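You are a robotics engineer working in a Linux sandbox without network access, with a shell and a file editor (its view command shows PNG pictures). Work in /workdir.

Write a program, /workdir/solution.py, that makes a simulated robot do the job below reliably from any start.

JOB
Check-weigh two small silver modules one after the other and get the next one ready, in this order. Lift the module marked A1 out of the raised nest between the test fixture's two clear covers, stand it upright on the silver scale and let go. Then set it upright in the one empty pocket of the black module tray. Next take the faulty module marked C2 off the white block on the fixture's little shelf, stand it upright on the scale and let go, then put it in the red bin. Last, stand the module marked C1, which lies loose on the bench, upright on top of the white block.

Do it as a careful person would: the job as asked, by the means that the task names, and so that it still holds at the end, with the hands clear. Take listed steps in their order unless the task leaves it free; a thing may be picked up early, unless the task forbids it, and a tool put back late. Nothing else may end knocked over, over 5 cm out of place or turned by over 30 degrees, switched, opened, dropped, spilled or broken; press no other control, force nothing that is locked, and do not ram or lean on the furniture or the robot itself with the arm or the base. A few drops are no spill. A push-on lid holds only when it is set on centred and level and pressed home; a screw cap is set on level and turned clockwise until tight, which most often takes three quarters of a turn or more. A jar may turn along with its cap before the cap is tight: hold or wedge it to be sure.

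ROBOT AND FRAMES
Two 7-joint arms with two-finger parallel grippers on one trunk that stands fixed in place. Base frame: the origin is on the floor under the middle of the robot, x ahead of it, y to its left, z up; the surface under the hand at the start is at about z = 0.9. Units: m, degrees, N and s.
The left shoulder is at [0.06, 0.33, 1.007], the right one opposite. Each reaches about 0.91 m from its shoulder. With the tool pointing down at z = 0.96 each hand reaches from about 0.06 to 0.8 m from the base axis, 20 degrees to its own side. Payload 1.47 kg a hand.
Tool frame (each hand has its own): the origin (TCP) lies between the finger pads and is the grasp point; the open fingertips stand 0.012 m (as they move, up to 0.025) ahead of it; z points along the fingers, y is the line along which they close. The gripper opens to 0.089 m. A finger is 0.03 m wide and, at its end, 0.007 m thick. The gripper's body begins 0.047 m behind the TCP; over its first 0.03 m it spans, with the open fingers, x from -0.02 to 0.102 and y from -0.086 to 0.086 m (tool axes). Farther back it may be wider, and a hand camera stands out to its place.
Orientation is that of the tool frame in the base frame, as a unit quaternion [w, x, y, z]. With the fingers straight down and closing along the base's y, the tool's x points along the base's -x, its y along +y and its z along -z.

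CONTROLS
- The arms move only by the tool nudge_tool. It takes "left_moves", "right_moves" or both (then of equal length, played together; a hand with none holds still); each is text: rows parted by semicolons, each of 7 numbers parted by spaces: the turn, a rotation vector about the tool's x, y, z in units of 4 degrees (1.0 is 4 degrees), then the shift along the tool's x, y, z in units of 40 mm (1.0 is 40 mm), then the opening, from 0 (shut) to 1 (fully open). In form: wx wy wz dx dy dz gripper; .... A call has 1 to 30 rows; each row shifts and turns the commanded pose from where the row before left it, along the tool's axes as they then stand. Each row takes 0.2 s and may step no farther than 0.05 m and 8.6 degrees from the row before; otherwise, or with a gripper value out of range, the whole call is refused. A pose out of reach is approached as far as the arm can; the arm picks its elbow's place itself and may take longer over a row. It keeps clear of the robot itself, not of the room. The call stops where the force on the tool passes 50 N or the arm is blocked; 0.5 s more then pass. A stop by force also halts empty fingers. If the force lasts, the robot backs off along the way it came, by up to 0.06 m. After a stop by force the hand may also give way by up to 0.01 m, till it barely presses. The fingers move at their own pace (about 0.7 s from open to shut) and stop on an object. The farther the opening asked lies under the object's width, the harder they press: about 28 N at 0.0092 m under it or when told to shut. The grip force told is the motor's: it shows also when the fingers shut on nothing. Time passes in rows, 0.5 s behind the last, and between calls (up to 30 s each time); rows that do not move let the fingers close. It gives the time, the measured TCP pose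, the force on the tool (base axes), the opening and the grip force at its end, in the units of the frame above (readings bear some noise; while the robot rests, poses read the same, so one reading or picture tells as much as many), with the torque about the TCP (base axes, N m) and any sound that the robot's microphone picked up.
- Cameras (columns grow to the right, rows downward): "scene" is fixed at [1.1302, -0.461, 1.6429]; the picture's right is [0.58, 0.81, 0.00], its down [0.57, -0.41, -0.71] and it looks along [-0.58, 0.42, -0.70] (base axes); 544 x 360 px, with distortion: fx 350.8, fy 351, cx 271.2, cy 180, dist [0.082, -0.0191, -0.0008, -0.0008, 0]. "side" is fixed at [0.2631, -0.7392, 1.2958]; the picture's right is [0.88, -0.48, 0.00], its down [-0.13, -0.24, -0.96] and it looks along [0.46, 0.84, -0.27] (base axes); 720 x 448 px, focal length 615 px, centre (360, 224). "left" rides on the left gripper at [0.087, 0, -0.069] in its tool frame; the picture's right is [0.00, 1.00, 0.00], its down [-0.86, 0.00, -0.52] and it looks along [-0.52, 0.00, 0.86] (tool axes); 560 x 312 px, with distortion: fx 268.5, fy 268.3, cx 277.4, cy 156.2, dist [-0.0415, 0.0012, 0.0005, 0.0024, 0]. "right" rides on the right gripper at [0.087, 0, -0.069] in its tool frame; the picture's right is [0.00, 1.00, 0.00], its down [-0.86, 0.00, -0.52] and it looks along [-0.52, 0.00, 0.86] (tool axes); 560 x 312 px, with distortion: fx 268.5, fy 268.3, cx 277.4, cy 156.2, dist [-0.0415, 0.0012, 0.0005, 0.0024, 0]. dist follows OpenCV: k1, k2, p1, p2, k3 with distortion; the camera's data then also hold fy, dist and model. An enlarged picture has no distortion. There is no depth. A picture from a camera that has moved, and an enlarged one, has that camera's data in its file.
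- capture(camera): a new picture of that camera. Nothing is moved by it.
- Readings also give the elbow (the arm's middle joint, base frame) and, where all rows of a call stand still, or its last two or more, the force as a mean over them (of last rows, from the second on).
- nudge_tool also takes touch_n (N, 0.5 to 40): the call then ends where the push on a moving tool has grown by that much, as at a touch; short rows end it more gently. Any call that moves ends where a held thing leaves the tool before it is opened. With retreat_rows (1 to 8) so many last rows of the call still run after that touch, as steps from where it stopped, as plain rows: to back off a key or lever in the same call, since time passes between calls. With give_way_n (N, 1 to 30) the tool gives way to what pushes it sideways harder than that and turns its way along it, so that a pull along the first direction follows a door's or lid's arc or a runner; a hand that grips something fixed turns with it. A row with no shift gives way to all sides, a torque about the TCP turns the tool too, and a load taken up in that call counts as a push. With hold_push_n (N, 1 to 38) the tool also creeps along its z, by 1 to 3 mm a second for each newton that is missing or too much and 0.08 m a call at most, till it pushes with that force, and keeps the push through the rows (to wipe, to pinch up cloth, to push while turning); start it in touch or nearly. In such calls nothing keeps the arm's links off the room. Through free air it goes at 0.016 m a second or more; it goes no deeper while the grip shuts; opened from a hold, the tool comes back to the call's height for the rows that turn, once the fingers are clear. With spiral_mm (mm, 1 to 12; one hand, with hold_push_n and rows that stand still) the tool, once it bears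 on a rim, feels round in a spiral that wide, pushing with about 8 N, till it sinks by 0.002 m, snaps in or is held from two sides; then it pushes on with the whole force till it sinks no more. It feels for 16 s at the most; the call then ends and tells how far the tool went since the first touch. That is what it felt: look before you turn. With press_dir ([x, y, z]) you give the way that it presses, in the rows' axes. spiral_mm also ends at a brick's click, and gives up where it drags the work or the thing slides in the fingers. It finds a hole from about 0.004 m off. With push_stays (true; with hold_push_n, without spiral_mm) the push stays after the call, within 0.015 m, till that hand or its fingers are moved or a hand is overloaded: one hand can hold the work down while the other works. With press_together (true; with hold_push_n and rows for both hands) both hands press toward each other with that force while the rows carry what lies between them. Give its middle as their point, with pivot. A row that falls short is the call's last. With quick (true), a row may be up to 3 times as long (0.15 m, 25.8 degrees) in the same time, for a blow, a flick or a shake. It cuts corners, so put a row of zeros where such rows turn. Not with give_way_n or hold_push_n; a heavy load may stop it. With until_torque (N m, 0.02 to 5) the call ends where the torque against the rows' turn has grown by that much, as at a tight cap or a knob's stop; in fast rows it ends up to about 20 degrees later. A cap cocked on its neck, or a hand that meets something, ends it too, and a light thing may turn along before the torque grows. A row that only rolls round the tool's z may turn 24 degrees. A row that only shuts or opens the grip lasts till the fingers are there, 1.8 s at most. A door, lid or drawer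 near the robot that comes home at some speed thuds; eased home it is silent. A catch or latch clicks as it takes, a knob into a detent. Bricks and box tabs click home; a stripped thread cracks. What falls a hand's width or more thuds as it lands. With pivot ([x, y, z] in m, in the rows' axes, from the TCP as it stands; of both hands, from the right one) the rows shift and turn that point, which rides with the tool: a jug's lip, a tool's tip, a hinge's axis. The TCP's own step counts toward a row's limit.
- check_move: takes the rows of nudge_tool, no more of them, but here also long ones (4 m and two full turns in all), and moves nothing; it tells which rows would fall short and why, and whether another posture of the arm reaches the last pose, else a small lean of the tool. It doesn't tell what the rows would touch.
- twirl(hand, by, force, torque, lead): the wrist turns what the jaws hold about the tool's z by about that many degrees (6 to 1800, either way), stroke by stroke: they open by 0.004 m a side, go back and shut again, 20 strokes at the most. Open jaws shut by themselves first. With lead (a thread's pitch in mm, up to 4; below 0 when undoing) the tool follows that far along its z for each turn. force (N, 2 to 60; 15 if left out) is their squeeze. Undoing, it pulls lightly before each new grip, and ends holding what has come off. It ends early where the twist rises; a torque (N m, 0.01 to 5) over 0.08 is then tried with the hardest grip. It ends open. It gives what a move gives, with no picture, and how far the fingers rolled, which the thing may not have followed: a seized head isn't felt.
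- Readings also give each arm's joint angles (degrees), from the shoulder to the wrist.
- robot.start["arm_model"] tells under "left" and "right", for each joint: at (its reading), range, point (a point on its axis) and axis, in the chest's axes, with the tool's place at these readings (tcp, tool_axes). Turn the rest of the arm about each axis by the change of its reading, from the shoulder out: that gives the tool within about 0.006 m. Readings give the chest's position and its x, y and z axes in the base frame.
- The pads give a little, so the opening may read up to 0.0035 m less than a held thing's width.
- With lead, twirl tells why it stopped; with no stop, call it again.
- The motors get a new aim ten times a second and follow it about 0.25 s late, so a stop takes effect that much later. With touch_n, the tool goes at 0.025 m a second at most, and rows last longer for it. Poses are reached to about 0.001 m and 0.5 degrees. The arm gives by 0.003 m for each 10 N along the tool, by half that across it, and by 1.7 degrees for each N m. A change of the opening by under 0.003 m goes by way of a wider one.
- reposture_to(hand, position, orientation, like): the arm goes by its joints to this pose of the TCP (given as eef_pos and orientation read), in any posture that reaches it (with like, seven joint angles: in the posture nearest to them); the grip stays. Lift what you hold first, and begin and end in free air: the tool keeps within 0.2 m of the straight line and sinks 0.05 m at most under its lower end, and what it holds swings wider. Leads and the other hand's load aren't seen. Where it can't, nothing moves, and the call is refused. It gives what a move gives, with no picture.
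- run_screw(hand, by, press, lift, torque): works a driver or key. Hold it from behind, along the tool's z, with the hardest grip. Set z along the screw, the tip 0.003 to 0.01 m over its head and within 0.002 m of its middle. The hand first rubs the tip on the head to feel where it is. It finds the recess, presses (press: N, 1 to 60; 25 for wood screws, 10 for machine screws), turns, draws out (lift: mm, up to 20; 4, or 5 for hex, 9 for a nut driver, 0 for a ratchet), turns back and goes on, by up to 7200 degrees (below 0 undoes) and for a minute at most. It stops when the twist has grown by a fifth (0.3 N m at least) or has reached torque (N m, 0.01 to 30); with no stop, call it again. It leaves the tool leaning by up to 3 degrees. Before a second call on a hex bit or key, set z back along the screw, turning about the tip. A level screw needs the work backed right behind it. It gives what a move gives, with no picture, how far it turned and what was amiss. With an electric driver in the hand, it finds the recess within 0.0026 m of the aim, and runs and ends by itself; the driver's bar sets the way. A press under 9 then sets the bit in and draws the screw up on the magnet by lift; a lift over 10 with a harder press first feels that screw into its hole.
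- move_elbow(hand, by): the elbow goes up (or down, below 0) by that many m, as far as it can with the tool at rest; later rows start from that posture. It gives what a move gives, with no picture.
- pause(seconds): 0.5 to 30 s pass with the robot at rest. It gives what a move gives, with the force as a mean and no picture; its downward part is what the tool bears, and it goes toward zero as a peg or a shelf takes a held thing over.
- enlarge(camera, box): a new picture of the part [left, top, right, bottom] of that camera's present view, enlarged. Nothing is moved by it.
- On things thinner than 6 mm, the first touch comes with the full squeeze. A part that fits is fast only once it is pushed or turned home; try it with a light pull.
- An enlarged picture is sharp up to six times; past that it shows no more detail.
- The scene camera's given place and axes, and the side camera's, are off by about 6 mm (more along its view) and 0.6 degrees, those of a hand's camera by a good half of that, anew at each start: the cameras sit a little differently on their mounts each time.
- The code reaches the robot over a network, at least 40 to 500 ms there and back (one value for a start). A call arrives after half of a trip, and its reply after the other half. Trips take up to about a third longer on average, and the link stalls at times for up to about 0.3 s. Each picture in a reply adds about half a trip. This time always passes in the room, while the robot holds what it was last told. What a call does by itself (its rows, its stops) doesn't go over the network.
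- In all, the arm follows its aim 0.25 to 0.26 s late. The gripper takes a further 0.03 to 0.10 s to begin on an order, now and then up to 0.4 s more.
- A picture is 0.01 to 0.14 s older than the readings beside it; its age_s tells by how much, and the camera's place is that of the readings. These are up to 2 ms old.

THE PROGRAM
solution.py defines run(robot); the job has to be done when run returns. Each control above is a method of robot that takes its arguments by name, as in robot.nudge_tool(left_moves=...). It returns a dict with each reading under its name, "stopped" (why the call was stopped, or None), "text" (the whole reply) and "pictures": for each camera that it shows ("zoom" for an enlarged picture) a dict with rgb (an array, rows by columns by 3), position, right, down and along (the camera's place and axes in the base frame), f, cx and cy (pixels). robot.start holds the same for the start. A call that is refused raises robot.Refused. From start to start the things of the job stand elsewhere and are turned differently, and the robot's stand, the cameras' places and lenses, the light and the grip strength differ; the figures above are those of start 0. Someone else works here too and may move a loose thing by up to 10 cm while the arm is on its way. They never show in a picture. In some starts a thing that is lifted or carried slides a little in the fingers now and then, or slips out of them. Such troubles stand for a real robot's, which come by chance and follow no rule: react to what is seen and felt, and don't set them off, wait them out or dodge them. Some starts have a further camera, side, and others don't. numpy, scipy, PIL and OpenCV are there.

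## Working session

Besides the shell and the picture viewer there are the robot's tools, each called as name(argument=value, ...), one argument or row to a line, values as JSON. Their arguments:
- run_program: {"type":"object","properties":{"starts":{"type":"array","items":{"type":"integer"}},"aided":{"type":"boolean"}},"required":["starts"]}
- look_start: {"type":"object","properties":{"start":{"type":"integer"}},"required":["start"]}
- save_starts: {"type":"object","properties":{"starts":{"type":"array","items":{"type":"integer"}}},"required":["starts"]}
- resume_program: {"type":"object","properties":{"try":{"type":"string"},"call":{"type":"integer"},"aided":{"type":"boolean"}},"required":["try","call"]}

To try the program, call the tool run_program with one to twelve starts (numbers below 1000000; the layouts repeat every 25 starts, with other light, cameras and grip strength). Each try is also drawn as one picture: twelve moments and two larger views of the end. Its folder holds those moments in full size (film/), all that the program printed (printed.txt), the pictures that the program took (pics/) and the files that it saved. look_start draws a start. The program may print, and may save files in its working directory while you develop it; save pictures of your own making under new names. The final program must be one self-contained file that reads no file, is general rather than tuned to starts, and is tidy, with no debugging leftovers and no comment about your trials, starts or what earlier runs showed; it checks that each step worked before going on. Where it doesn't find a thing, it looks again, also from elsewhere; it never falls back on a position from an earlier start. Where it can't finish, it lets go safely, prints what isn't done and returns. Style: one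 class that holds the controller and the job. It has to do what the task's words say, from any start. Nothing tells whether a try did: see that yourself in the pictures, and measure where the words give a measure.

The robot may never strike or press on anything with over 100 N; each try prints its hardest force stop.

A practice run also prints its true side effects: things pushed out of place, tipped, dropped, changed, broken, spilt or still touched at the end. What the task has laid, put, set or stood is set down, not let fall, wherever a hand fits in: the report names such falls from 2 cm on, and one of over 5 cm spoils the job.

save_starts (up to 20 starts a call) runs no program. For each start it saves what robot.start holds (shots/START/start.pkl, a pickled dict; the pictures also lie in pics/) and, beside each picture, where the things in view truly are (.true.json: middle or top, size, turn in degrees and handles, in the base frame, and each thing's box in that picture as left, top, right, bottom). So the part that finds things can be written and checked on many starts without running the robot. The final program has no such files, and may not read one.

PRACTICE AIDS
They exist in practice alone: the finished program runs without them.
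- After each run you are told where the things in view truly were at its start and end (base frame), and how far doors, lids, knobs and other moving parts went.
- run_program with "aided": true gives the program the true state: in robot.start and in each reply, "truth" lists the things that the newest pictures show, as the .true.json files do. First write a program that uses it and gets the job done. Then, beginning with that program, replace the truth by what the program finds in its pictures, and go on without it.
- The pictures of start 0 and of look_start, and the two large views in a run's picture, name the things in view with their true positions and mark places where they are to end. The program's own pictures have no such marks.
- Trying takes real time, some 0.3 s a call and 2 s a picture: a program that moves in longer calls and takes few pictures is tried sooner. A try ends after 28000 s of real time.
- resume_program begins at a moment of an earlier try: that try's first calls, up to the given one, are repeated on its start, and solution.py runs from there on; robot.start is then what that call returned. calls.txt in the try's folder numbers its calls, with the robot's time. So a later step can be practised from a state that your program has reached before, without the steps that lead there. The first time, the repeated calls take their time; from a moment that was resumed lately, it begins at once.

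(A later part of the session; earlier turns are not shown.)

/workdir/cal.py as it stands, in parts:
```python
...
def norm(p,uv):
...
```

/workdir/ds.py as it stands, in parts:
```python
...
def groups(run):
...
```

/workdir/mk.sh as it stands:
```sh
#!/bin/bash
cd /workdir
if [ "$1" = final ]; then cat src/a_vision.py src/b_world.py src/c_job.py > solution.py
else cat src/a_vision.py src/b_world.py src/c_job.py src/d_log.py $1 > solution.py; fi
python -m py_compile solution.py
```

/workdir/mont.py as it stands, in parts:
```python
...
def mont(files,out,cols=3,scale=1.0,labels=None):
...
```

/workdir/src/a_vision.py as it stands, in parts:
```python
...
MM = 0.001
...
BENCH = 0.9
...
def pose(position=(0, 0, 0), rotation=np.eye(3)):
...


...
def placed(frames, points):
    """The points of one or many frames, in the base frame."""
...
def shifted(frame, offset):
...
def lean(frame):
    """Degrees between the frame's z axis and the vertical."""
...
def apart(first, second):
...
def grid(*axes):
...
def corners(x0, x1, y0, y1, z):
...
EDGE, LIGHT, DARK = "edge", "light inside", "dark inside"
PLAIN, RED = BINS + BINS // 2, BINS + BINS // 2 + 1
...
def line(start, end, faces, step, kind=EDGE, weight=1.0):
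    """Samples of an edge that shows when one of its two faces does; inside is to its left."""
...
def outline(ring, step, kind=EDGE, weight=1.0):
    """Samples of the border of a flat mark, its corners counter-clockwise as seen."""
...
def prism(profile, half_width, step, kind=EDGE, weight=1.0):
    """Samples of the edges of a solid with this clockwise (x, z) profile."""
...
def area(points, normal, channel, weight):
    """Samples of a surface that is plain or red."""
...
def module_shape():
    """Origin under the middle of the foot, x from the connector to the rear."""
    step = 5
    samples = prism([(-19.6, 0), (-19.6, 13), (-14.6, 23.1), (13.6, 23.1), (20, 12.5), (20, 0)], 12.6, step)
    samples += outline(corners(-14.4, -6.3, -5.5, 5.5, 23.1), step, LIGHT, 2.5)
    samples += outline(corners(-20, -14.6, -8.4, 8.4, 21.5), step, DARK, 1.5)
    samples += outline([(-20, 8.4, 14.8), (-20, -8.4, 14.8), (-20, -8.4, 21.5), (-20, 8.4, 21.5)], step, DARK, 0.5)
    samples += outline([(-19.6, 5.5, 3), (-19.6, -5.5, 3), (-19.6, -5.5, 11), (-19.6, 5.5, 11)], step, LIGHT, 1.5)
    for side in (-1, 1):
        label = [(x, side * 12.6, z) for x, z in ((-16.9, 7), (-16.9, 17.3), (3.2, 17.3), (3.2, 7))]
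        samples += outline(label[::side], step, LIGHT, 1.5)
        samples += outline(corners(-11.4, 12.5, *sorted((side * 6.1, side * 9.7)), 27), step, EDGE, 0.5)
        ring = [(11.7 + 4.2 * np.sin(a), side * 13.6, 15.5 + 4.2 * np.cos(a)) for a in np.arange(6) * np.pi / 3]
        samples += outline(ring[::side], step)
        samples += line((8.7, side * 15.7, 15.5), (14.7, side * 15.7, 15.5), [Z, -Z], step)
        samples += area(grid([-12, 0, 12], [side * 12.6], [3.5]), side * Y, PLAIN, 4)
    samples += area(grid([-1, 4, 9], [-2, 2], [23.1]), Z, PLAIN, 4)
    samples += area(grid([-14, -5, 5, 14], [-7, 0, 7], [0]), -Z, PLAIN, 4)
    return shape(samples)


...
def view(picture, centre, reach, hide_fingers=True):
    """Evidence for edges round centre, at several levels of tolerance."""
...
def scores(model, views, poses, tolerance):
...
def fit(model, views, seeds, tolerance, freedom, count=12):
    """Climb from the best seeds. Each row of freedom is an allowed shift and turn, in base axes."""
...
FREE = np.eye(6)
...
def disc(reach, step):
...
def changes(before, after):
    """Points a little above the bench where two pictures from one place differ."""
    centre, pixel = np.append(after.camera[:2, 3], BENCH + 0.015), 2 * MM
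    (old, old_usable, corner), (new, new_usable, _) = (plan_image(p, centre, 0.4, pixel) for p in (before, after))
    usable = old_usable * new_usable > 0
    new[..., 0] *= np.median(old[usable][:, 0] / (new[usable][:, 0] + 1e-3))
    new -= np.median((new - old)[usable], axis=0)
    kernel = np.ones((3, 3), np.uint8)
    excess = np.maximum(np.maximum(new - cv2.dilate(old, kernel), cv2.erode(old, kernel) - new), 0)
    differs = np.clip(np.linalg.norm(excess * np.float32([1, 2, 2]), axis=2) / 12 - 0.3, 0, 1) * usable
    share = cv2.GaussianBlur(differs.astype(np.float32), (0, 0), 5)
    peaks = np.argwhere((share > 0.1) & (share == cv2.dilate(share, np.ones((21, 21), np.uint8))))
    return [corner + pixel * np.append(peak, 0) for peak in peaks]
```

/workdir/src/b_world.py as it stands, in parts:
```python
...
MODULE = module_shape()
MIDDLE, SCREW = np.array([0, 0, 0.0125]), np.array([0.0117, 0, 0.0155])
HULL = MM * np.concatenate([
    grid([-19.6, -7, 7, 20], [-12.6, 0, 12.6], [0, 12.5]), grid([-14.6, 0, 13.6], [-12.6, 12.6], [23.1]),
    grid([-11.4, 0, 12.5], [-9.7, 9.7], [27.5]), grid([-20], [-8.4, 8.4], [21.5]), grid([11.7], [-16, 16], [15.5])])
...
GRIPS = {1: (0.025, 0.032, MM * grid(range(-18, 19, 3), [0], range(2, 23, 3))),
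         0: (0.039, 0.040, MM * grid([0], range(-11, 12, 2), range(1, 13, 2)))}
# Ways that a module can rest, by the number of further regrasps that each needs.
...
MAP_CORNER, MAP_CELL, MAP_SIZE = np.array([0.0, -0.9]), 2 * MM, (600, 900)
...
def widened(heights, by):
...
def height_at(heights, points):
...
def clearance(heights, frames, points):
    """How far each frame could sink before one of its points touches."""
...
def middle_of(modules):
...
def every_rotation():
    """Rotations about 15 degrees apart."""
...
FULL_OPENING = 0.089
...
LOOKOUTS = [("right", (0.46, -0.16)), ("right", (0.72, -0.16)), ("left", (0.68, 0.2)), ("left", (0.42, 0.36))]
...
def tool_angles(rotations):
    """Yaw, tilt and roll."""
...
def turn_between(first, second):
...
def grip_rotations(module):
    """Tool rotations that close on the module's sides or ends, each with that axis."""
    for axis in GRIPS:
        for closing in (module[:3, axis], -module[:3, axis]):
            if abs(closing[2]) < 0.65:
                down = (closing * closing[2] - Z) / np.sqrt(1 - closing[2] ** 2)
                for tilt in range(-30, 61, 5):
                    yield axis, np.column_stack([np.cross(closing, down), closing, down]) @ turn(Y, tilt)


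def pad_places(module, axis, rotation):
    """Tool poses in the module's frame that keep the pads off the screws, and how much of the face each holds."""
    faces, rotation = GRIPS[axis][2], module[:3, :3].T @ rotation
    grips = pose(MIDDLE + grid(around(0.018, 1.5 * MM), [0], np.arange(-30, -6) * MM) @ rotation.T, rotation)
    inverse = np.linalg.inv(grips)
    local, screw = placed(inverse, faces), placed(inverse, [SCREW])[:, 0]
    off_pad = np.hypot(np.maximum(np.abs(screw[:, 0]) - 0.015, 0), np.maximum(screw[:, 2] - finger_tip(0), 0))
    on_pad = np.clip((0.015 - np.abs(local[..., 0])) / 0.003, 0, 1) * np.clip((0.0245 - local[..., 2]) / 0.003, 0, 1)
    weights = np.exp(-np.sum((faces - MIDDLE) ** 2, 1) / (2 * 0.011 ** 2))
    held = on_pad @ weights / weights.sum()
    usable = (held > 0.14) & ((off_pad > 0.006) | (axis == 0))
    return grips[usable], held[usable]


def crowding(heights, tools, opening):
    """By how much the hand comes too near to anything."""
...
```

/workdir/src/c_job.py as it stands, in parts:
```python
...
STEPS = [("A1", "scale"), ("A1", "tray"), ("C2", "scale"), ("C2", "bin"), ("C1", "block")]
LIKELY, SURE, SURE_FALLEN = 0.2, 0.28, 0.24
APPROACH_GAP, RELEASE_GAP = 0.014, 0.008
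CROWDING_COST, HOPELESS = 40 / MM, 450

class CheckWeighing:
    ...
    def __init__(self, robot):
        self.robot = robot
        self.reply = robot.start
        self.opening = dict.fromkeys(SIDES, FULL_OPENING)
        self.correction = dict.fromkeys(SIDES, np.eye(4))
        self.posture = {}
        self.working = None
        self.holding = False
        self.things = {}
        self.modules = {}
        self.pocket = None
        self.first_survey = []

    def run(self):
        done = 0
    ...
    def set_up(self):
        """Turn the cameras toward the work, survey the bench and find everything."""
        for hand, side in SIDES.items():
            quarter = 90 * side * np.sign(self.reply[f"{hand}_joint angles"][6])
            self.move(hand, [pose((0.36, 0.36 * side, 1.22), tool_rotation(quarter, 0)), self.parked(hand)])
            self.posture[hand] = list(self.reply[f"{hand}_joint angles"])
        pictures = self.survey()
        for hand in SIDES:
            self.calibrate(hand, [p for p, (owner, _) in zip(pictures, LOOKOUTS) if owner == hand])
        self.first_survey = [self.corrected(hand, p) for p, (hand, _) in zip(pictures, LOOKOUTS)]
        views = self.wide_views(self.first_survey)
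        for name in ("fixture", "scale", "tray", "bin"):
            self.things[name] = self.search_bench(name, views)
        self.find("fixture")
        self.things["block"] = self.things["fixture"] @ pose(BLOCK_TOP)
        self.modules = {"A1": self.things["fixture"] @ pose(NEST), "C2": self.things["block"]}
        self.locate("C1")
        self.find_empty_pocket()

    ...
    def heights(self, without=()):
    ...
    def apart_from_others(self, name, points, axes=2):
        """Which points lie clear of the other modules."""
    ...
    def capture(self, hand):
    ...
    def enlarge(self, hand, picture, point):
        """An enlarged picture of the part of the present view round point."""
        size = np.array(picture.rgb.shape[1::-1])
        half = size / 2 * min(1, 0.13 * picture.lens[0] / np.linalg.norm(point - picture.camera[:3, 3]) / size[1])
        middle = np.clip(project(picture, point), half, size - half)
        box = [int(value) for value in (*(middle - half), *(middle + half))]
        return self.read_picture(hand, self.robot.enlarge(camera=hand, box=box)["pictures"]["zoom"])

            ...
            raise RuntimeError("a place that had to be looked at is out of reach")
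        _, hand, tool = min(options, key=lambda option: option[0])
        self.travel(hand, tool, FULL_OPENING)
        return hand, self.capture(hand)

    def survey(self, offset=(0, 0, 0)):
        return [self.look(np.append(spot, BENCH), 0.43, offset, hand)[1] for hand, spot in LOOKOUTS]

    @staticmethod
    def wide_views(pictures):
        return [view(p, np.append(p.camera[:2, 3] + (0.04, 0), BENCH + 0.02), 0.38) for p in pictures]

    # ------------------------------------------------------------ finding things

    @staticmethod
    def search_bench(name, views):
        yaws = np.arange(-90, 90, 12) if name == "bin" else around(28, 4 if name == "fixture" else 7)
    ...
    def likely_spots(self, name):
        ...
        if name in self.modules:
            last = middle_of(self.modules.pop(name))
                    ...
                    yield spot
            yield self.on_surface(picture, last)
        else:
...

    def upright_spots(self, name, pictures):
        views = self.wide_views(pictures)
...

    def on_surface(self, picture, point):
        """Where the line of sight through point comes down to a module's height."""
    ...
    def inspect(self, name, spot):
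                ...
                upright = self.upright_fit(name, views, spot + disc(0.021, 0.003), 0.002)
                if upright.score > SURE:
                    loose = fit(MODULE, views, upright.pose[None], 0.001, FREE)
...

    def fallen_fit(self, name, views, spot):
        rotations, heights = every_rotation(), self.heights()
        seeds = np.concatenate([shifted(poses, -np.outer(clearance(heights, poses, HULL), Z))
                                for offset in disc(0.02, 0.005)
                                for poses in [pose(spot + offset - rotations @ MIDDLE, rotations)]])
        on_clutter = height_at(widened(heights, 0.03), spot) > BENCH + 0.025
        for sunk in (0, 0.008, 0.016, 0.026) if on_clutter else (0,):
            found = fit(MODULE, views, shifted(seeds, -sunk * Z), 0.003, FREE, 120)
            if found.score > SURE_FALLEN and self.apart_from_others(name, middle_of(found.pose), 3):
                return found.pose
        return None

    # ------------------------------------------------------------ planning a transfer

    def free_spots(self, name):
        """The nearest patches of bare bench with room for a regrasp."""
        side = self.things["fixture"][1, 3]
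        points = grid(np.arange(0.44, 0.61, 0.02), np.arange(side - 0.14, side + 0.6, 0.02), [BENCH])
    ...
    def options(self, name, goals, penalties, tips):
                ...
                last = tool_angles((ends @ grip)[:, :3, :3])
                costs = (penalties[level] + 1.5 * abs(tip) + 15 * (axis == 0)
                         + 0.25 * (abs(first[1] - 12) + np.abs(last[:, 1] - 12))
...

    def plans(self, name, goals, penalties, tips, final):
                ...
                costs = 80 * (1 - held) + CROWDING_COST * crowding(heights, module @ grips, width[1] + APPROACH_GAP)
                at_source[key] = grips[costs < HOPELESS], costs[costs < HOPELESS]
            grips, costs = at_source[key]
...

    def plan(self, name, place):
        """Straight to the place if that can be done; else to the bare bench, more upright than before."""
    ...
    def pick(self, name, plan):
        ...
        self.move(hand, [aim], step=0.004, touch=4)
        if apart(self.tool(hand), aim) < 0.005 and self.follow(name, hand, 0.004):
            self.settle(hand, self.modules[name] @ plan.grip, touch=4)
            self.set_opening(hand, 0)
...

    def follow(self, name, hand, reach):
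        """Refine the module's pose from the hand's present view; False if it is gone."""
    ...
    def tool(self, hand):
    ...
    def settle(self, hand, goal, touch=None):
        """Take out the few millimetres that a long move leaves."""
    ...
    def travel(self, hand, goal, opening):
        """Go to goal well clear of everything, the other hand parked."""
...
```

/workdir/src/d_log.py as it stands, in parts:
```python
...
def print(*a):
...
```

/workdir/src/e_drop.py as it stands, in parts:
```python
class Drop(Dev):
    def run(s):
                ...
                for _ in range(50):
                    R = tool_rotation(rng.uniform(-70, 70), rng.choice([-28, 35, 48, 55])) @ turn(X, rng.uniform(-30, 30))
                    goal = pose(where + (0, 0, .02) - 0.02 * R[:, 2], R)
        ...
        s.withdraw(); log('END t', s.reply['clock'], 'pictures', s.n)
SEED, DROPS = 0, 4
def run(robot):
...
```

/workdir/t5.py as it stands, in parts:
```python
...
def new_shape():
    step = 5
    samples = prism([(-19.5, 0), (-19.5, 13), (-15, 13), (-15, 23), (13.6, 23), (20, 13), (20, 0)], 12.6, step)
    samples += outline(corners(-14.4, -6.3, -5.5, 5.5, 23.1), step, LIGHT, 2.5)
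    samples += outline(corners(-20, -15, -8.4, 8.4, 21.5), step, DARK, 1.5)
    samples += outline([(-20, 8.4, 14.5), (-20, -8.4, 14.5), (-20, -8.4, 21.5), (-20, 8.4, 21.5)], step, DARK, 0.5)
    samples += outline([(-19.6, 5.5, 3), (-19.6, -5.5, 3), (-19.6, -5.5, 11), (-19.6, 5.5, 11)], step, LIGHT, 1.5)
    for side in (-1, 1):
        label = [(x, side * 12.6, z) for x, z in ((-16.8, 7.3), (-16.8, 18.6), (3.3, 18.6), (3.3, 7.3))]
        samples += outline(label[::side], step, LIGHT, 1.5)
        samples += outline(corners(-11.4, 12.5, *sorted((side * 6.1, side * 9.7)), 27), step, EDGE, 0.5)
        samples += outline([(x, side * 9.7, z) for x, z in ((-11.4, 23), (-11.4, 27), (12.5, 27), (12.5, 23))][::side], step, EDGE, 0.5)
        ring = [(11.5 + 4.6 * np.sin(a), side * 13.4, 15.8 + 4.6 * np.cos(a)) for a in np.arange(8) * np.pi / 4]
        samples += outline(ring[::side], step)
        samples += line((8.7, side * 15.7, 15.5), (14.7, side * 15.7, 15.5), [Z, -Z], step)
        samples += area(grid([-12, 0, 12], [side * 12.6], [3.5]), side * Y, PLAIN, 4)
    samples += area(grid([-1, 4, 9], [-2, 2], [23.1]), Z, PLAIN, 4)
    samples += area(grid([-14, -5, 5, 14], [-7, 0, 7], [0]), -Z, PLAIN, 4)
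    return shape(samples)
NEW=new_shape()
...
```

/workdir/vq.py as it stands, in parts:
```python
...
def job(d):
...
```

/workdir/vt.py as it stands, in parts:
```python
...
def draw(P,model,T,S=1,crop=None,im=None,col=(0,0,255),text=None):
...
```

```bash
cd /workdir && cat > t6.py <<'E'
from t5 import *
def down(P,px): return P._replace(rgb=cv2.resize(P.rgb,None,fx=1/px,fy=1/px,interpolation=cv2.INTER_AREA),lens=(P.lens+[0,0,.5,.5])/px-[0,0,.5,.5])
if __name__=='__main__':
  G=[g for r in sorted(glob.glob('runs/01[01]*')) for g in groups(r)]
  rot=every_rotation(); ims=[]
  for g in G:
    if not (g['dist']>0.045 or g['t']['tilt']>10 or (g['run'][-1]=='6' and g['n']==7) or g['n']==14): continue
    j=job(g['d']); j.modules.pop('C1',None); H=j.heights(j.modules); sp=g['spot']-0.005*Z; t=time.time()
    Ps=[down(P,1.6) for P in g['Ps']]; vs=[view(P,sp,0.065) for P in Ps]
    seeds=np.concatenate([shifted(p,-np.outer(clearance(H,p,HULL),Z)) for o in disc(0.02,0.005) for p in [pose(sp+o-rot@MIDDLE,rot)]]); t1=time.time()
    f=fit(NEW,vs,seeds,0.003,FREE,120); t2=time.time()
    s1=scores(NEW,vs[:1],seeds,0.003); top=seeds[np.argsort(-s1)[:6000]]
    ray=middle_of(top)-vs[0].eye; ray/=ray[:,2:]
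    f2=fit(NEW,vs,shifted(top[None],ray[None]*np.arange(-0.03,0.0121,0.006)[:,None,None]).reshape(-1,4,4) if 0 else np.concatenate([shifted(top,ray*k) for k in np.arange(-0.03,0.0121,0.006)]),0.003,FREE,120)
    print(g['run'][5:],g['n'],'dist %.3f'%g['dist'],'%.3f lean %.0f'%(f.score,lean(f.pose)),'%.3f lean %.0f'%(f2.score,lean(f2.pose)),[scores(NEW,[v],f2.pose[None],.0006)[0].round(2).item() for v in vs],'%.1f %.1f %.1f'%(t1-t,t2-t1,time.time()-t2),flush=True)
    ims.append(draw(g['Ps'][0],NEW,f2.pose,2,0.04,text='%.2f'%f2.score))
  mont(ims,'v/a.png',7,1)
E
timeout 570 python t6.py
```

```text
010_start4 14 dist 0.000 0.293 lean 1 0.293 lean 2 [0.3799999952316284, 0.2800000011920929, 0.25] 1.9 13.4 8.4
011_start1 25 dist 0.010 0.314 lean 76 0.314 lean 76 [0.3499999940395355, 0.28999999165534973, 0.30000001192092896] 1.1 13.0 8.4
011_start6 7 dist 0.003 0.257 lean 2 0.257 lean 1 [0.3700000047683716, 0.14000000059604645, 0.28999999165534973] 1.1 15.1 9.0
011_start6 13 dist 0.089 0.105 lean 72 0.105 lean 72 [0.10999999940395355, 0.10000000149011612, 0.10999999940395355] 1.1 13.1 6.7
011_start6 19 dist 0.221 0.144 lean 87 0.194 lean 87 [0.23000000417232513, 0.17000000178813934, 0.1899999976158142] 1.1 15.0 8.7
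011_start6 71 dist 0.092 0.047 lean 97 0.045 lean 95 [0.03999999910593033, 0.03999999910593033, 0.05000000074505806] 1.2 15.0 8.4
011_start6 77 dist 0.088 0.049 lean 95 0.065 lean 94 [0.07000000029802322, 0.05000000074505806, 0.09000000357627869] 0.9 13.4 7.9
011_start6 83 dist 0.005 0.273 lean 90 0.273 lean 90 [0.4099999964237213, 0.20999999344348907, 0.25] 0.8 11.2 10.5
011_start6 89 dist 0.133 0.117 lean 81 0.106 lean 69 [0.12999999523162842, 0.10000000149011612, 0.07999999821186066] 1.3 15.7 8.5
011_start6 95 dist 0.212 0.098 lean 88 0.106 lean 83 [0.12999999523162842, 0.07999999821186066, 0.10999999940395355] 1.1 13.2 7.6
011_start6 101 dist 0.088 0.051 lean 88 0.051 lean 87 [0.05999999865889549, 0.05999999865889549, 0.03999999910593033] 1.0 15.2 8.8
011_start6 107 dist 0.063 0.135 lean 91 0.149 lean 5 [0.15000000596046448, 0.15000000596046448, 0.14000000059604645] 1.0 14.6 7.9
011_start6 113 dist 0.089 0.104 lean 62 0.104 lean 62 [0.10999999940395355, 0.09000000357627869, 0.12999999523162842] 1.1 14.6 7.4
011_start6 119 dist 0.132 0.132 lean 85 0.193 lean 87 [0.20999999344348907, 0.28999999165534973, 0.14000000059604645] 0.8 10.7 7.0
011_start6 129 dist 0.006 0.304 lean 90 0.304 lean 90 [0.4300000071525574, 0.25999999046325684, 0.27000001072883606] 0.8 13.8 9.7
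011_start6 135 dist 0.255 0.111 lean 79 0.111 lean 46 [0.11999999731779099, 0.10999999940395355, 0.10999999940395355] 1.4 18.4 8.5
011_start6 141 dist 0.059 0.147 lean 61 0.158 lean 5 [0.18000000715255737, 0.14000000059604645, 0.15000000596046448] 1.1 10.7 7.2
011_start7 25 dist 0.055 0.118 lean 18 0.128 lean 75 [0.14000000059604645, 0.10999999940395355, 0.15000000596046448] 0.9 11.9 8.2
011_start7 31 dist 0.004 0.324 lean 88 0.325 lean 87 [0.38999998569488525, 0.3400000035762787, 0.2800000011920929] 0.8 12.9 8.8
011_start7 37 dist 0.122 0.144 lean 71 0.154 lean 69 [0.17000000178813934, 0.1599999964237213, 0.11999999731779099] 1.1 18.9 10.0
011_start7 43 dist 0.079 0.146 lean 92 0.171 lean 94 [0.17000000178813934, 0.18000000715255737, 0.1599999964237213] 1.3 18.6 10.6
011_start7 49 dist 0.075 0.049 lean 93 0.057 lean 93 [0.07000000029802322, 0.07000000029802322, 0.029999999329447746] 1.3 17.6 9.3
011_start7 55 dist 0.004 0.317 lean 86 0.317 lean 86 [0.4099999964237213, 0.3400000035762787, 0.25] 1.2 17.0 12.4
```

```bash
cd /workdir && cat > ed.py <<'E'
def sub(f,a,b):
    s=open('/workdir/src/'+f).read(); assert s.count(a)==1,(s.count(a),a); open('/workdir/src/'+f,'w').write(s.replace(a,b))
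def between(f,a,b,new):
    s=open('/workdir/src/'+f).read(); i=s.index(a); j=s.index(b,i); open('/workdir/src/'+f,'w').write(s[:i]+new+s[j:])
E
cp -r src src_011 && python - <<'E'
from ed import *
between('a_vision.py','    samples = prism([(-19.6, 0)','    samples += area(grid([-1, 4, 9]','''    samples = prism([(-19.5, 0), (-19.5, 13), (-15, 13), (-15, 23), (13.6, 23), (20, 13), (20, 0)], 12.6, step)
    samples += outline(corners(-14.4, -6.3, -5.5, 5.5, 23.1), step, LIGHT, 2.5)
    samples += outline(corners(-20, -15, -8.4, 8.4, 21.5), step, DARK, 1.5)
    samples += outline([(-20, 8.4, 14.5), (-20, -8.4, 14.5), (-20, -8.4, 21.5), (-20, 8.4, 21.5)], step, DARK, 0.5)
    samples += outline([(-19.6, 5.5, 3), (-19.6, -5.5, 3), (-19.6, -5.5, 11), (-19.6, 5.5, 11)], step, LIGHT, 1.5)
    for side in (-1, 1):
        label = [(x, side * 12.6, z) for x, z in ((-16.8, 7.3), (-16.8, 18.6), (3.3, 18.6), (3.3, 7.3))]
        rib = [(x, side * 9.7, z) for x, z in ((-11.4, 23), (-11.4, 27), (12.5, 27), (12.5, 23))]
        screw = [(11.5 + 4.6 * np.sin(a), side * 13.4, 15.8 + 4.6 * np.cos(a)) for a in np.arange(8) * np.pi / 4]
        samples += outline(label[::side], step, LIGHT, 1.5)
        samples += outline(rib[::side], step, EDGE, 0.5)
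        samples += outline(corners(-11.4, 12.5, *sorted((side * 6.1, side * 9.7)), 27), step, EDGE, 0.5)
        samples += outline(screw[::side], step)
        samples += line((8.7, side * 15.7, 15.5), (14.7, side * 15.7, 15.5), [Z, -Z], step)
        samples += area(grid([-12, 0, 12], [side * 12.6], [3.5]), side * Y, PLAIN, 4)
''')
sub('b_world.py','''         0: (0.039, 0.040, MM * grid([0], range(-11, 12, 2), range(1, 13, 2)))}''','''         0: (0.039, 0.040, MM * grid([0], range(-11, 12, 2), range(1, 13, 2))),
         2: (0.027, 0.030, MM * grid(range(-11, 12, 2), [-9, -7, 7, 9], [12.5]))}''')
sub('b_world.py','| (axis == 0))','| (axis != 1))')
sub('b_world.py',"close on the module's sides or ends","close on two opposite faces of the module")
sub('c_job.py','LIKELY, SURE, SURE_FALLEN = 0.2, 0.28, 0.24','LIKELY, SURE, SURE_UPRIGHT = 0.2, 0.22, 0.28')
sub('c_job.py','CROWDING_COST, HOPELESS = 40 / MM, 450','CROWDING_COST, HOPELESS = 40 / MM, 1200')
sub('c_job.py','''        self.first_survey = []
''','''        self.first_survey = []
        self.blocked = []
''')
sub('c_job.py','min(1, 0.13 * picture.lens[0]','min(1, 0.2 * picture.lens[0]')
sub('d_log.py','min(1, 0.13 * picture.lens[0]','min(1, 0.2 * picture.lens[0]')
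between('c_job.py','            pictures = self.survey()\n            spots','            yield self.on_surface(picture, last)','''            pictures = self.survey_again()
            yield from self.changed_spots(name, pictures, last)
''')
sub('c_job.py','''    @staticmethod
    def wide_views''','''    def survey_again(self):
        """Pictures from exactly the places of the first survey."""
        pictures = []
        for (hand, _), first in zip(LOOKOUTS, self.first_survey):
            self.travel(hand, first.tool, FULL_OPENING)
            self.settle(hand, first.tool)
            pictures.append(self.capture(hand))
        return pictures

    @staticmethod
    def wide_views''')
sub('c_job.py','''    def upright_spots(''','''    def changed_spots(self, name, pictures, last):
        """Where the bench differs from the first survey, marked and near changes first."""
        ranked = []
        for before, after in zip(self.first_survey, pictures):
            for strength, point in changes(before, after):
                spot = self.on_surface(after, point)
                if self.apart_from_others(name, spot, 3):
                    ranked.append((np.linalg.norm((spot - last)[:2]) - 0.15 * strength, spot))
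        spots = []
        for _, spot in sorted(ranked, key=lambda entry: entry[0]):
            if all(np.linalg.norm(spot - other) > 0.025 for other in spots):
                spots.append(spot)
        return spots[:8]

    def upright_spots(''')
sub('a_vision.py','"""Points a little above the bench where two pictures from one place differ."""','"""Where two pictures from one place differ, as (strength, point a little above the bench)."""')
sub('a_vision.py','return [corner + pixel * np.append(peak, 0) for peak in peaks]','return [(share[row, column], corner + pixel * np.array([row, column, 0])) for row, column in peaks]')
sub('c_job.py','if upright.score > SURE:','if upright.score > SURE_UPRIGHT:')
between('c_job.py','    def fallen_fit','    # ------------------------------------------------------------ planning','''    def fallen_fit(self, name, views, spot):
        """Try every way of lying in the first view, then the best of them at every depth in all views."""
        rotations, heights = every_rotation(), self.heights()
        seeds = np.concatenate([shifted(poses, -np.outer(clearance(heights, poses, HULL), Z))
                                for offset in disc(0.027, 0.0045)
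                                for poses in [pose(spot + offset - rotations @ MIDDLE, rotations)]])
        seeds = seeds[np.argsort(-scores(MODULE, views[:1], seeds, 0.003))[:8000]]
        rays = middle_of(seeds) - views[0].eye
        on_clutter = height_at(widened(heights, 0.03), spot) > BENCH + 0.025
        rises = np.arange(-0.042 if on_clutter else -0.006, 0.007, 0.006)
        seeds = np.concatenate([shifted(seeds, rise * rays / rays[:, 2:]) for rise in rises])
        found = fit(MODULE, views, seeds, 0.003, FREE, 120)
        if found.score > SURE and self.apart_from_others(name, middle_of(found.pose), 3):
            return found.pose
        return None

''')
sub('c_job.py',"15 * (axis == 0)","15 * (axis != 1)")
sub('c_job.py','''                at_source[key] = grips[costs < HOPELESS]''','''                for tool in self.blocked:
                    if turn_between(tool, rotation) < 12:
                        costs += 300 * (apart(tool, module @ grips) < 0.01)
                at_source[key] = grips[costs < HOPELESS]''')
sub('c_job.py','''        if apart(self.tool(hand), aim) < 0.005 and self.follow(name, hand, 0.004):
''','''        if apart(self.tool(hand), aim) > 0.005:
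            self.blocked.append(aim)
        elif self.follow(name, hand, 0.004):
''')
E
sed -n '/def plan(self/,/def can_follow/p' src/c_job.py; python - <<'E'
exec(open('/workdir/t4.py').read().split('H=widened')[0])
j.robot=None; j.can_follow=lambda h,t:True; j.working='right'
t=time.time(); p=j.plan('C1','scale'); print(time.time()-t,p.hand,p.width,p.final,tool_angles((M@p.grip)[:3,:3]),tool_angles((p.goal@p.grip)[:3,:3]),lean(p.goal),p.goal[:3,3],crowding(widened(j.heights(['C1']),MAP_CELL),M@p.grip,p.width[1]+APPROACH_GAP),placed(p.grip,[(-.015,0,.0248),(.015,0,.0248)])*1000)
E
```

```text
    def plan(self, name, place):
        """Straight to the place if that can be done; else to the bare bench, more upright than before."""
        goals = self.site(place) @ pose(rotation=turn(Z, SITES[place].turns))
        plans = self.plans(name, goals, np.zeros(len(goals)), [0], True)
        if all(cost > 170 for cost, _ in plans):
            asides = [(pose(spot, turn(Z, yaw) @ rest), 90 * steps + 5 * rank)
                      for rank, spot in enumerate(self.free_spots(name))
                      for steps, rest in RESTS for yaw in (-45, 0, 45, 90, 135, 180, 225, 270)]
            if asides:
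                goals, penalties = map(np.array, zip(*asides))
                plans += self.plans(name, goals, penalties, [0, -10, 10, -20, 20], False)
        for cost, plan in sorted(plans, key=lambda entry: entry[0])[:20]:
            if cost < 2 * HOPELESS and self.can_follow(plan.hand, [self.modules[name] @ plan.grip, plan.goal @ plan.grip]):
                return plan
        raise RuntimeError(f"{name} lies where it cannot be gripped")

    def can_follow(self, hand, tools):
[ 0.899 -0.28   0.9  ] [array([ 0.58, -0.42,  0.9 ]), array([ 0.54, -0.36,  0.9 ]), array([ 0.5 , -0.42,  0.9 ])]
3.661010980606079 right (0.027, 0.03) False [33.479 29.118 15.259] [-0.    30.468  0.   ] 89.99999999999999 [ 0.58  -0.42   0.916] 0.0 [[ -4.766   3.732  12.5  ]
 [ 21.092 -11.48   12.5  ]]
```

```bash
cd /workdir && sed -i 's/rng.choice(\[-28, 35, 48, 55\])) @ turn(X, rng.uniform(-30, 30))/rng.choice([48, 55])) @ turn(X, rng.choice([-1, 1]) * rng.uniform(10, 35))/; s/SEED, DROPS = 0, 4/SEED, DROPS = 1, 3/' src/e_drop.py && ./mk.sh src/e_drop.py
```

```text
(no output)
```

run_program(
  starts=[6,9,10,11],
  aided=true,
)

```text
start 6: the program ran to its end; ended at 383 s after 235 calls; force stops 0; side effects: none; picture: runs/012_start6/film.png
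truly, at the start (base frame, m): small silver module middle [0.898, -0.229, 0.96], turned 90.0 degrees; bench scale pan top [0.562, -0.05, 0.918], turned -90.0 degrees; corner tray pocket top [0.684, 0.117, 0.904], turned -90.0 degrees; small silver module middle [0.699, -0.08, 0.987], turned 90.0 degrees; red reject bin top [0.413, 0.329, 0.902], turned 155.0 degrees; small silver module middle [0.594, -0.22, 0.914], turned 90.0 degrees; white setting block middle [0.699, -0.08, 0.964], turned 90.0 degrees; bench scale tare button middle [0.458, -0.105, 0.919], slid to -0.0 (shut 0.0, open 0.002); bench scale middle [0.544, -0.05, 0.909], turned -90.0 degrees; red reject bin middle [0.413, 0.329, 0.927], turned 155.0 degrees
truly, at the end (base frame, m): small silver module middle [0.898, -0.229, 0.96], turned 90.0 degrees; bench scale pan top [0.562, -0.05, 0.918], turned -90.0 degrees; corner tray pocket top [0.684, 0.117, 0.904], turned -90.0 degrees; small silver module middle [0.699, -0.08, 0.987], turned 90.0 degrees; red reject bin top [0.413, 0.329, 0.902], turned 155.0 degrees; small silver module middle [0.558, -0.049, 0.932], turned -180.0 degrees; white setting block middle [0.699, -0.08, 0.964], turned 90.0 degrees; red reject bin middle [0.413, 0.329, 0.927], turned 155.0 degrees; bench scale tare button middle [0.458, -0.105, 0.919], slid to -0.0 (shut 0.0, open 0.002)
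truly, parts that move: bench scale tare button slides from 0 (shut) to 2 (open) mm: -0 at the start, -0 to -0 on the way, -0 at the end; right clamp lever turns from 0 (shut) to 59 (open) degrees: -0 at the start, -0 to -0 on the way, -0 at the end; insulation test cover turns from 0 (shut) to 100 (open) degrees: -0 at the start, -0 to -0 on the way, -0 at the end; right clamp bar turns from -3 (shut) to 90 (open) degrees: -1 at the start, -1 to -1 on the way, -1 at the end; programming cover turns from 0 (shut) to 100 (open) degrees: -0 at the start, -0 to -0 on the way, -0 at the end; red emergency stop slides from 0 (shut) to 8 (open) mm: 0 at the start, 0 to 0 on the way, 0 at the end; white reset key slides from 0 (shut) to 4 (open) mm: -0 at the start, -0 to -0 on the way, -0 at the end; test probe slides from 0 (shut) to 12 (open) mm: -0 at the start, -0 to -0 on the way, -0 at the end
The module slipped out of the fingers.
C1 rests at the scale.
C1 rests at the scale.
The module slipped out of the fingers.
C1 rests at the scale.

start 9: the program ran to its end; ended at 827 s after 464 calls; force stops 0; side effects: none; picture: runs/012_start9/film.png
truly, at the start (base frame, m): small silver module middle [0.848, -0.229, 0.96], turned 90.0 degrees; bench scale pan top [0.507, -0.05, 0.918], turned -90.0 degrees; corner tray pocket top [0.629, 0.118, 0.904], turned -90.0 degrees; small silver module middle [0.649, -0.079, 0.987], turned 90.0 degrees; red reject bin top [0.45, 0.289, 0.902], turned -96.0 degrees; small silver module middle [0.563, -0.226, 0.914], turned -61.0 degrees; white setting block middle [0.649, -0.079, 0.964], turned 90.0 degrees; red reject bin middle [0.45, 0.289, 0.927], turned -96.0 degrees; bench scale middle [0.489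, -0.05, 0.909], turned -90.0 degrees; bench scale tare button middle [0.403, -0.105, 0.919], slid to -0.0 (shut 0.0, open 0.002); small silver module middle [0.629, 0.173, 0.918], turned -88.0 degrees; small silver module middle [0.629, 0.228, 0.918], turned -90.0 degrees; small silver module middle [0.629, 0.283, 0.918], turned -92.0 degrees; black module tray middle [0.659, 0.2, 0.906], turned -90.0 degrees; small silver module middle [0.689, 0.118, 0.918], turned -87.0 degrees; small silver module middle [0.689, 0.173, 0.918], turned -89.0 degrees
truly, at the end (base frame, m): small silver module middle [0.848, -0.229, 0.96], turned 90.0 degrees; bench scale pan top [0.507, -0.05, 0.918], turned -90.0 degrees; corner tray pocket top [0.629, 0.118, 0.904], turned -90.0 degrees; small silver module middle [0.649, -0.079, 0.987], turned 90.0 degrees; red reject bin top [0.45, 0.289, 0.902], turned -96.0 degrees; small silver module middle [0.502, -0.047, 0.932], turned -91.0 degrees; white setting block middle [0.649, -0.079, 0.964], turned 90.0 degrees; red reject bin middle [0.45, 0.289, 0.927], turned -96.0 degrees; small silver module middle [0.629, 0.283, 0.918], turned -92.0 degrees; bench scale tare button middle [0.403, -0.105, 0.919], slid to -0.0 (shut 0.0, open 0.002)
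truly, parts that move: bench scale tare button slides from 0 (shut) to 2 (open) mm: -0 at the start, -0 to -0 on the way, -0 at the end; insulation test cover turns from 0 (shut) to 100 (open) degrees: -0 at the start, -0 to -0 on the way, -0 at the end; right clamp lever turns from 0 (shut) to 59 (open) degrees: -0 at the start, -0 to -0 on the way, -0 at the end; right clamp bar turns from -3 (shut) to 90 (open) degrees: -1 at the start, -1 to -1 on the way, -1 at the end; programming cover turns from 0 (shut) to 100 (open) degrees: -0 at the start, -0 to -0 on the way, -0 at the end; test probe slides from 0 (shut) to 12 (open) mm: -0 at the start, -0 to -0 on the way, -0 at the end; red emergency stop slides from 0 (shut) to 8 (open) mm: 0 at the start, 0 to 0 on the way, 0 at the end; white reset key slides from 0 (shut) to 4 (open) mm: -0 at the start, -0 to -0 on the way, -0 at the end
C1 rests at the scale.
C1 rests at the scale.
The module slipped out of the fingers.
The module slipped out of the fingers.
The module slipped out of the fingers.
C1 rests at the scale.

start 10: the program ran to its end; ended at 572 s after 216 calls; force stops 0; side effects: spare module tipped; picture: runs/012_start10/film.png
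truly, at the start (base frame, m): small silver module middle [0.898, -0.279, 0.96], turned 90.0 degrees; bench scale pan top [0.549, -0.1, 0.918], turned -90.0 degrees; corner tray pocket top [0.671, 0.068, 0.904], turned -90.0 degrees; small silver module middle [0.699, -0.129, 0.987], turned 90.0 degrees; red reject bin top [0.416, 0.188, 0.902], turned 39.0 degrees; small silver module middle [0.572, -0.26, 0.914], turned -14.0 degrees; white setting block middle [0.699, -0.129, 0.964], turned 90.0 degrees; bench scale tare button middle [0.445, -0.155, 0.919], slid to -0.0 (shut 0.0, open 0.002); bench scale middle [0.531, -0.1, 0.909], turned -90.0 degrees; red reject bin middle [0.416, 0.188, 0.927], turned 39.0 degrees
truly, at the end (base frame, m): small silver module middle [0.898, -0.279, 0.96], turned 90.0 degrees; bench scale pan top [0.549, -0.1, 0.918], turned -90.0 degrees; corner tray pocket top [0.671, 0.068, 0.904], turned -90.0 degrees; small silver module middle [0.699, -0.129, 0.987], turned 90.0 degrees; red reject bin top [0.416, 0.188, 0.902], turned 39.0 degrees; small silver module middle [0.651, -0.205, 0.916], turned 148.0 degrees; white setting block middle [0.699, -0.129, 0.964], turned 90.0 degrees; red reject bin middle [0.416, 0.188, 0.927], turned 39.0 degrees; bench scale tare button middle [0.445, -0.155, 0.919], slid to -0.0 (shut 0.0, open 0.002)
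truly, parts that move: bench scale tare button slides from 0 (shut) to 2 (open) mm: -0 at the start, -0 to -0 on the way, -0 at the end; right clamp lever turns from 0 (shut) to 59 (open) degrees: -0 at the start, -0 to -0 on the way, -0 at the end; right clamp bar turns from -3 (shut) to 90 (open) degrees: -1 at the start, -1 to -1 on the way, -1 at the end; insulation test cover turns from 0 (shut) to 100 (open) degrees: -0 at the start, -0 to -0 on the way, -0 at the end; red emergency stop slides from 0 (shut) to 8 (open) mm: 0 at the start, 0 to 0 on the way, 0 at the end; white reset key slides from 0 (shut) to 4 (open) mm: -0 at the start, -0 to -0 on the way, -0 at the end; programming cover turns from 0 (shut) to 100 (open) degrees: -0 at the start, -0 to -0 on the way, -0 at the end; test probe slides from 0 (shut) to 12 (open) mm: -0 at the start, -0 to -0 on the way, -0 at the end
C1 rests at the scale.
line 652, in deliver
    self.locate(name)
    ~~~~~~~~~~~^^^^^^
  File "solution.py", line 1224, in locate
    super().locate(name); m = s.modules[name]
    ~~~~~~~~~~~~~~^^^^^^
  File "solution.py", line 822, in locate
    raise RuntimeError(f"{name} was not found")
RuntimeError: C1 was not found

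start 11: the program ran to its end; ended at 588 s after 291 calls; force stops 0; side effects: none; picture: runs/012_start11/film.png
truly, at the start (base frame, m): small silver module middle [0.848, -0.329, 0.96], turned 90.0 degrees; bench scale pan top [0.513, -0.15, 0.918], turned -90.0 degrees; corner tray pocket top [0.635, 0.018, 0.904], turned -90.0 degrees; small silver module middle [0.649, -0.179, 0.987], turned 90.0 degrees; red reject bin top [0.463, 0.305, 0.902], turned 164.0 degrees; small silver module middle [0.545, -0.32, 0.914], turned 90.0 degrees; white setting block middle [0.649, -0.179, 0.964], turned 90.0 degrees; bench scale tare button middle [0.409, -0.205, 0.919], slid to -0.0 (shut 0.0, open 0.002); bench scale middle [0.495, -0.15, 0.909], turned -90.0 degrees; red reject bin middle [0.463, 0.305, 0.927], turned 164.0 degrees
truly, at the end (base frame, m): small silver module middle [0.848, -0.329, 0.96], turned 90.0 degrees; bench scale pan top [0.513, -0.15, 0.918], turned -90.0 degrees; corner tray pocket top [0.635, 0.018, 0.904], turned -90.0 degrees; small silver module middle [0.649, -0.179, 0.987], turned 90.0 degrees; red reject bin top [0.463, 0.305, 0.902], turned 164.0 degrees; small silver module middle [0.507, -0.148, 0.932], turned -90.0 degrees; white setting block middle [0.649, -0.179, 0.964], turned 90.0 degrees; red reject bin middle [0.463, 0.305, 0.927], turned 164.0 degrees; bench scale tare button middle [0.409, -0.205, 0.919], slid to -0.0 (shut 0.0, open 0.002); green circuit board middle [0.651, 0.481, 0.91], turned 93.0 degrees; bench scale middle [0.495, -0.15, 0.909], turned -90.0 degrees; green circuit board middle [0.651, 0.555, 0.91], turned 94.0 degrees
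truly, parts that move: bench scale tare button slides from 0 (shut) to 2 (open) mm: -0 at the start, -0 to -0 on the way, -0 at the end; right clamp lever turns from 0 (shut) to 59 (open) degrees: -0 at the start, -0 to -0 on the way, -0 at the end; right clamp bar turns from -3 (shut) to 90 (open) degrees: -1 at the start, -1 to -1 on the way, -1 at the end; insulation test cover turns from 0 (shut) to 100 (open) degrees: -0 at the start, -0 to -0 on the way, -0 at the end; red emergency stop slides from 0 (shut) to 8 (open) mm: 0 at the start, 0 to 0 on the way, 0 at the end; yellow insulation key slides from 0 (shut) to 4 (open) mm: -0 at the start, -0 to -0 on the way, -0 at the end; white reset key slides from 0 (shut) to 4 (open) mm: -0 at the start, -0 to -0 on the way, -0 at the end; blue program key slides from 0 (shut) to 4 (open) mm: -0 at the start, -0 to -0 on the way, -0 at the end
C1 rests at the scale.
C1 rests at the scale.
C1 rests at the scale.
```

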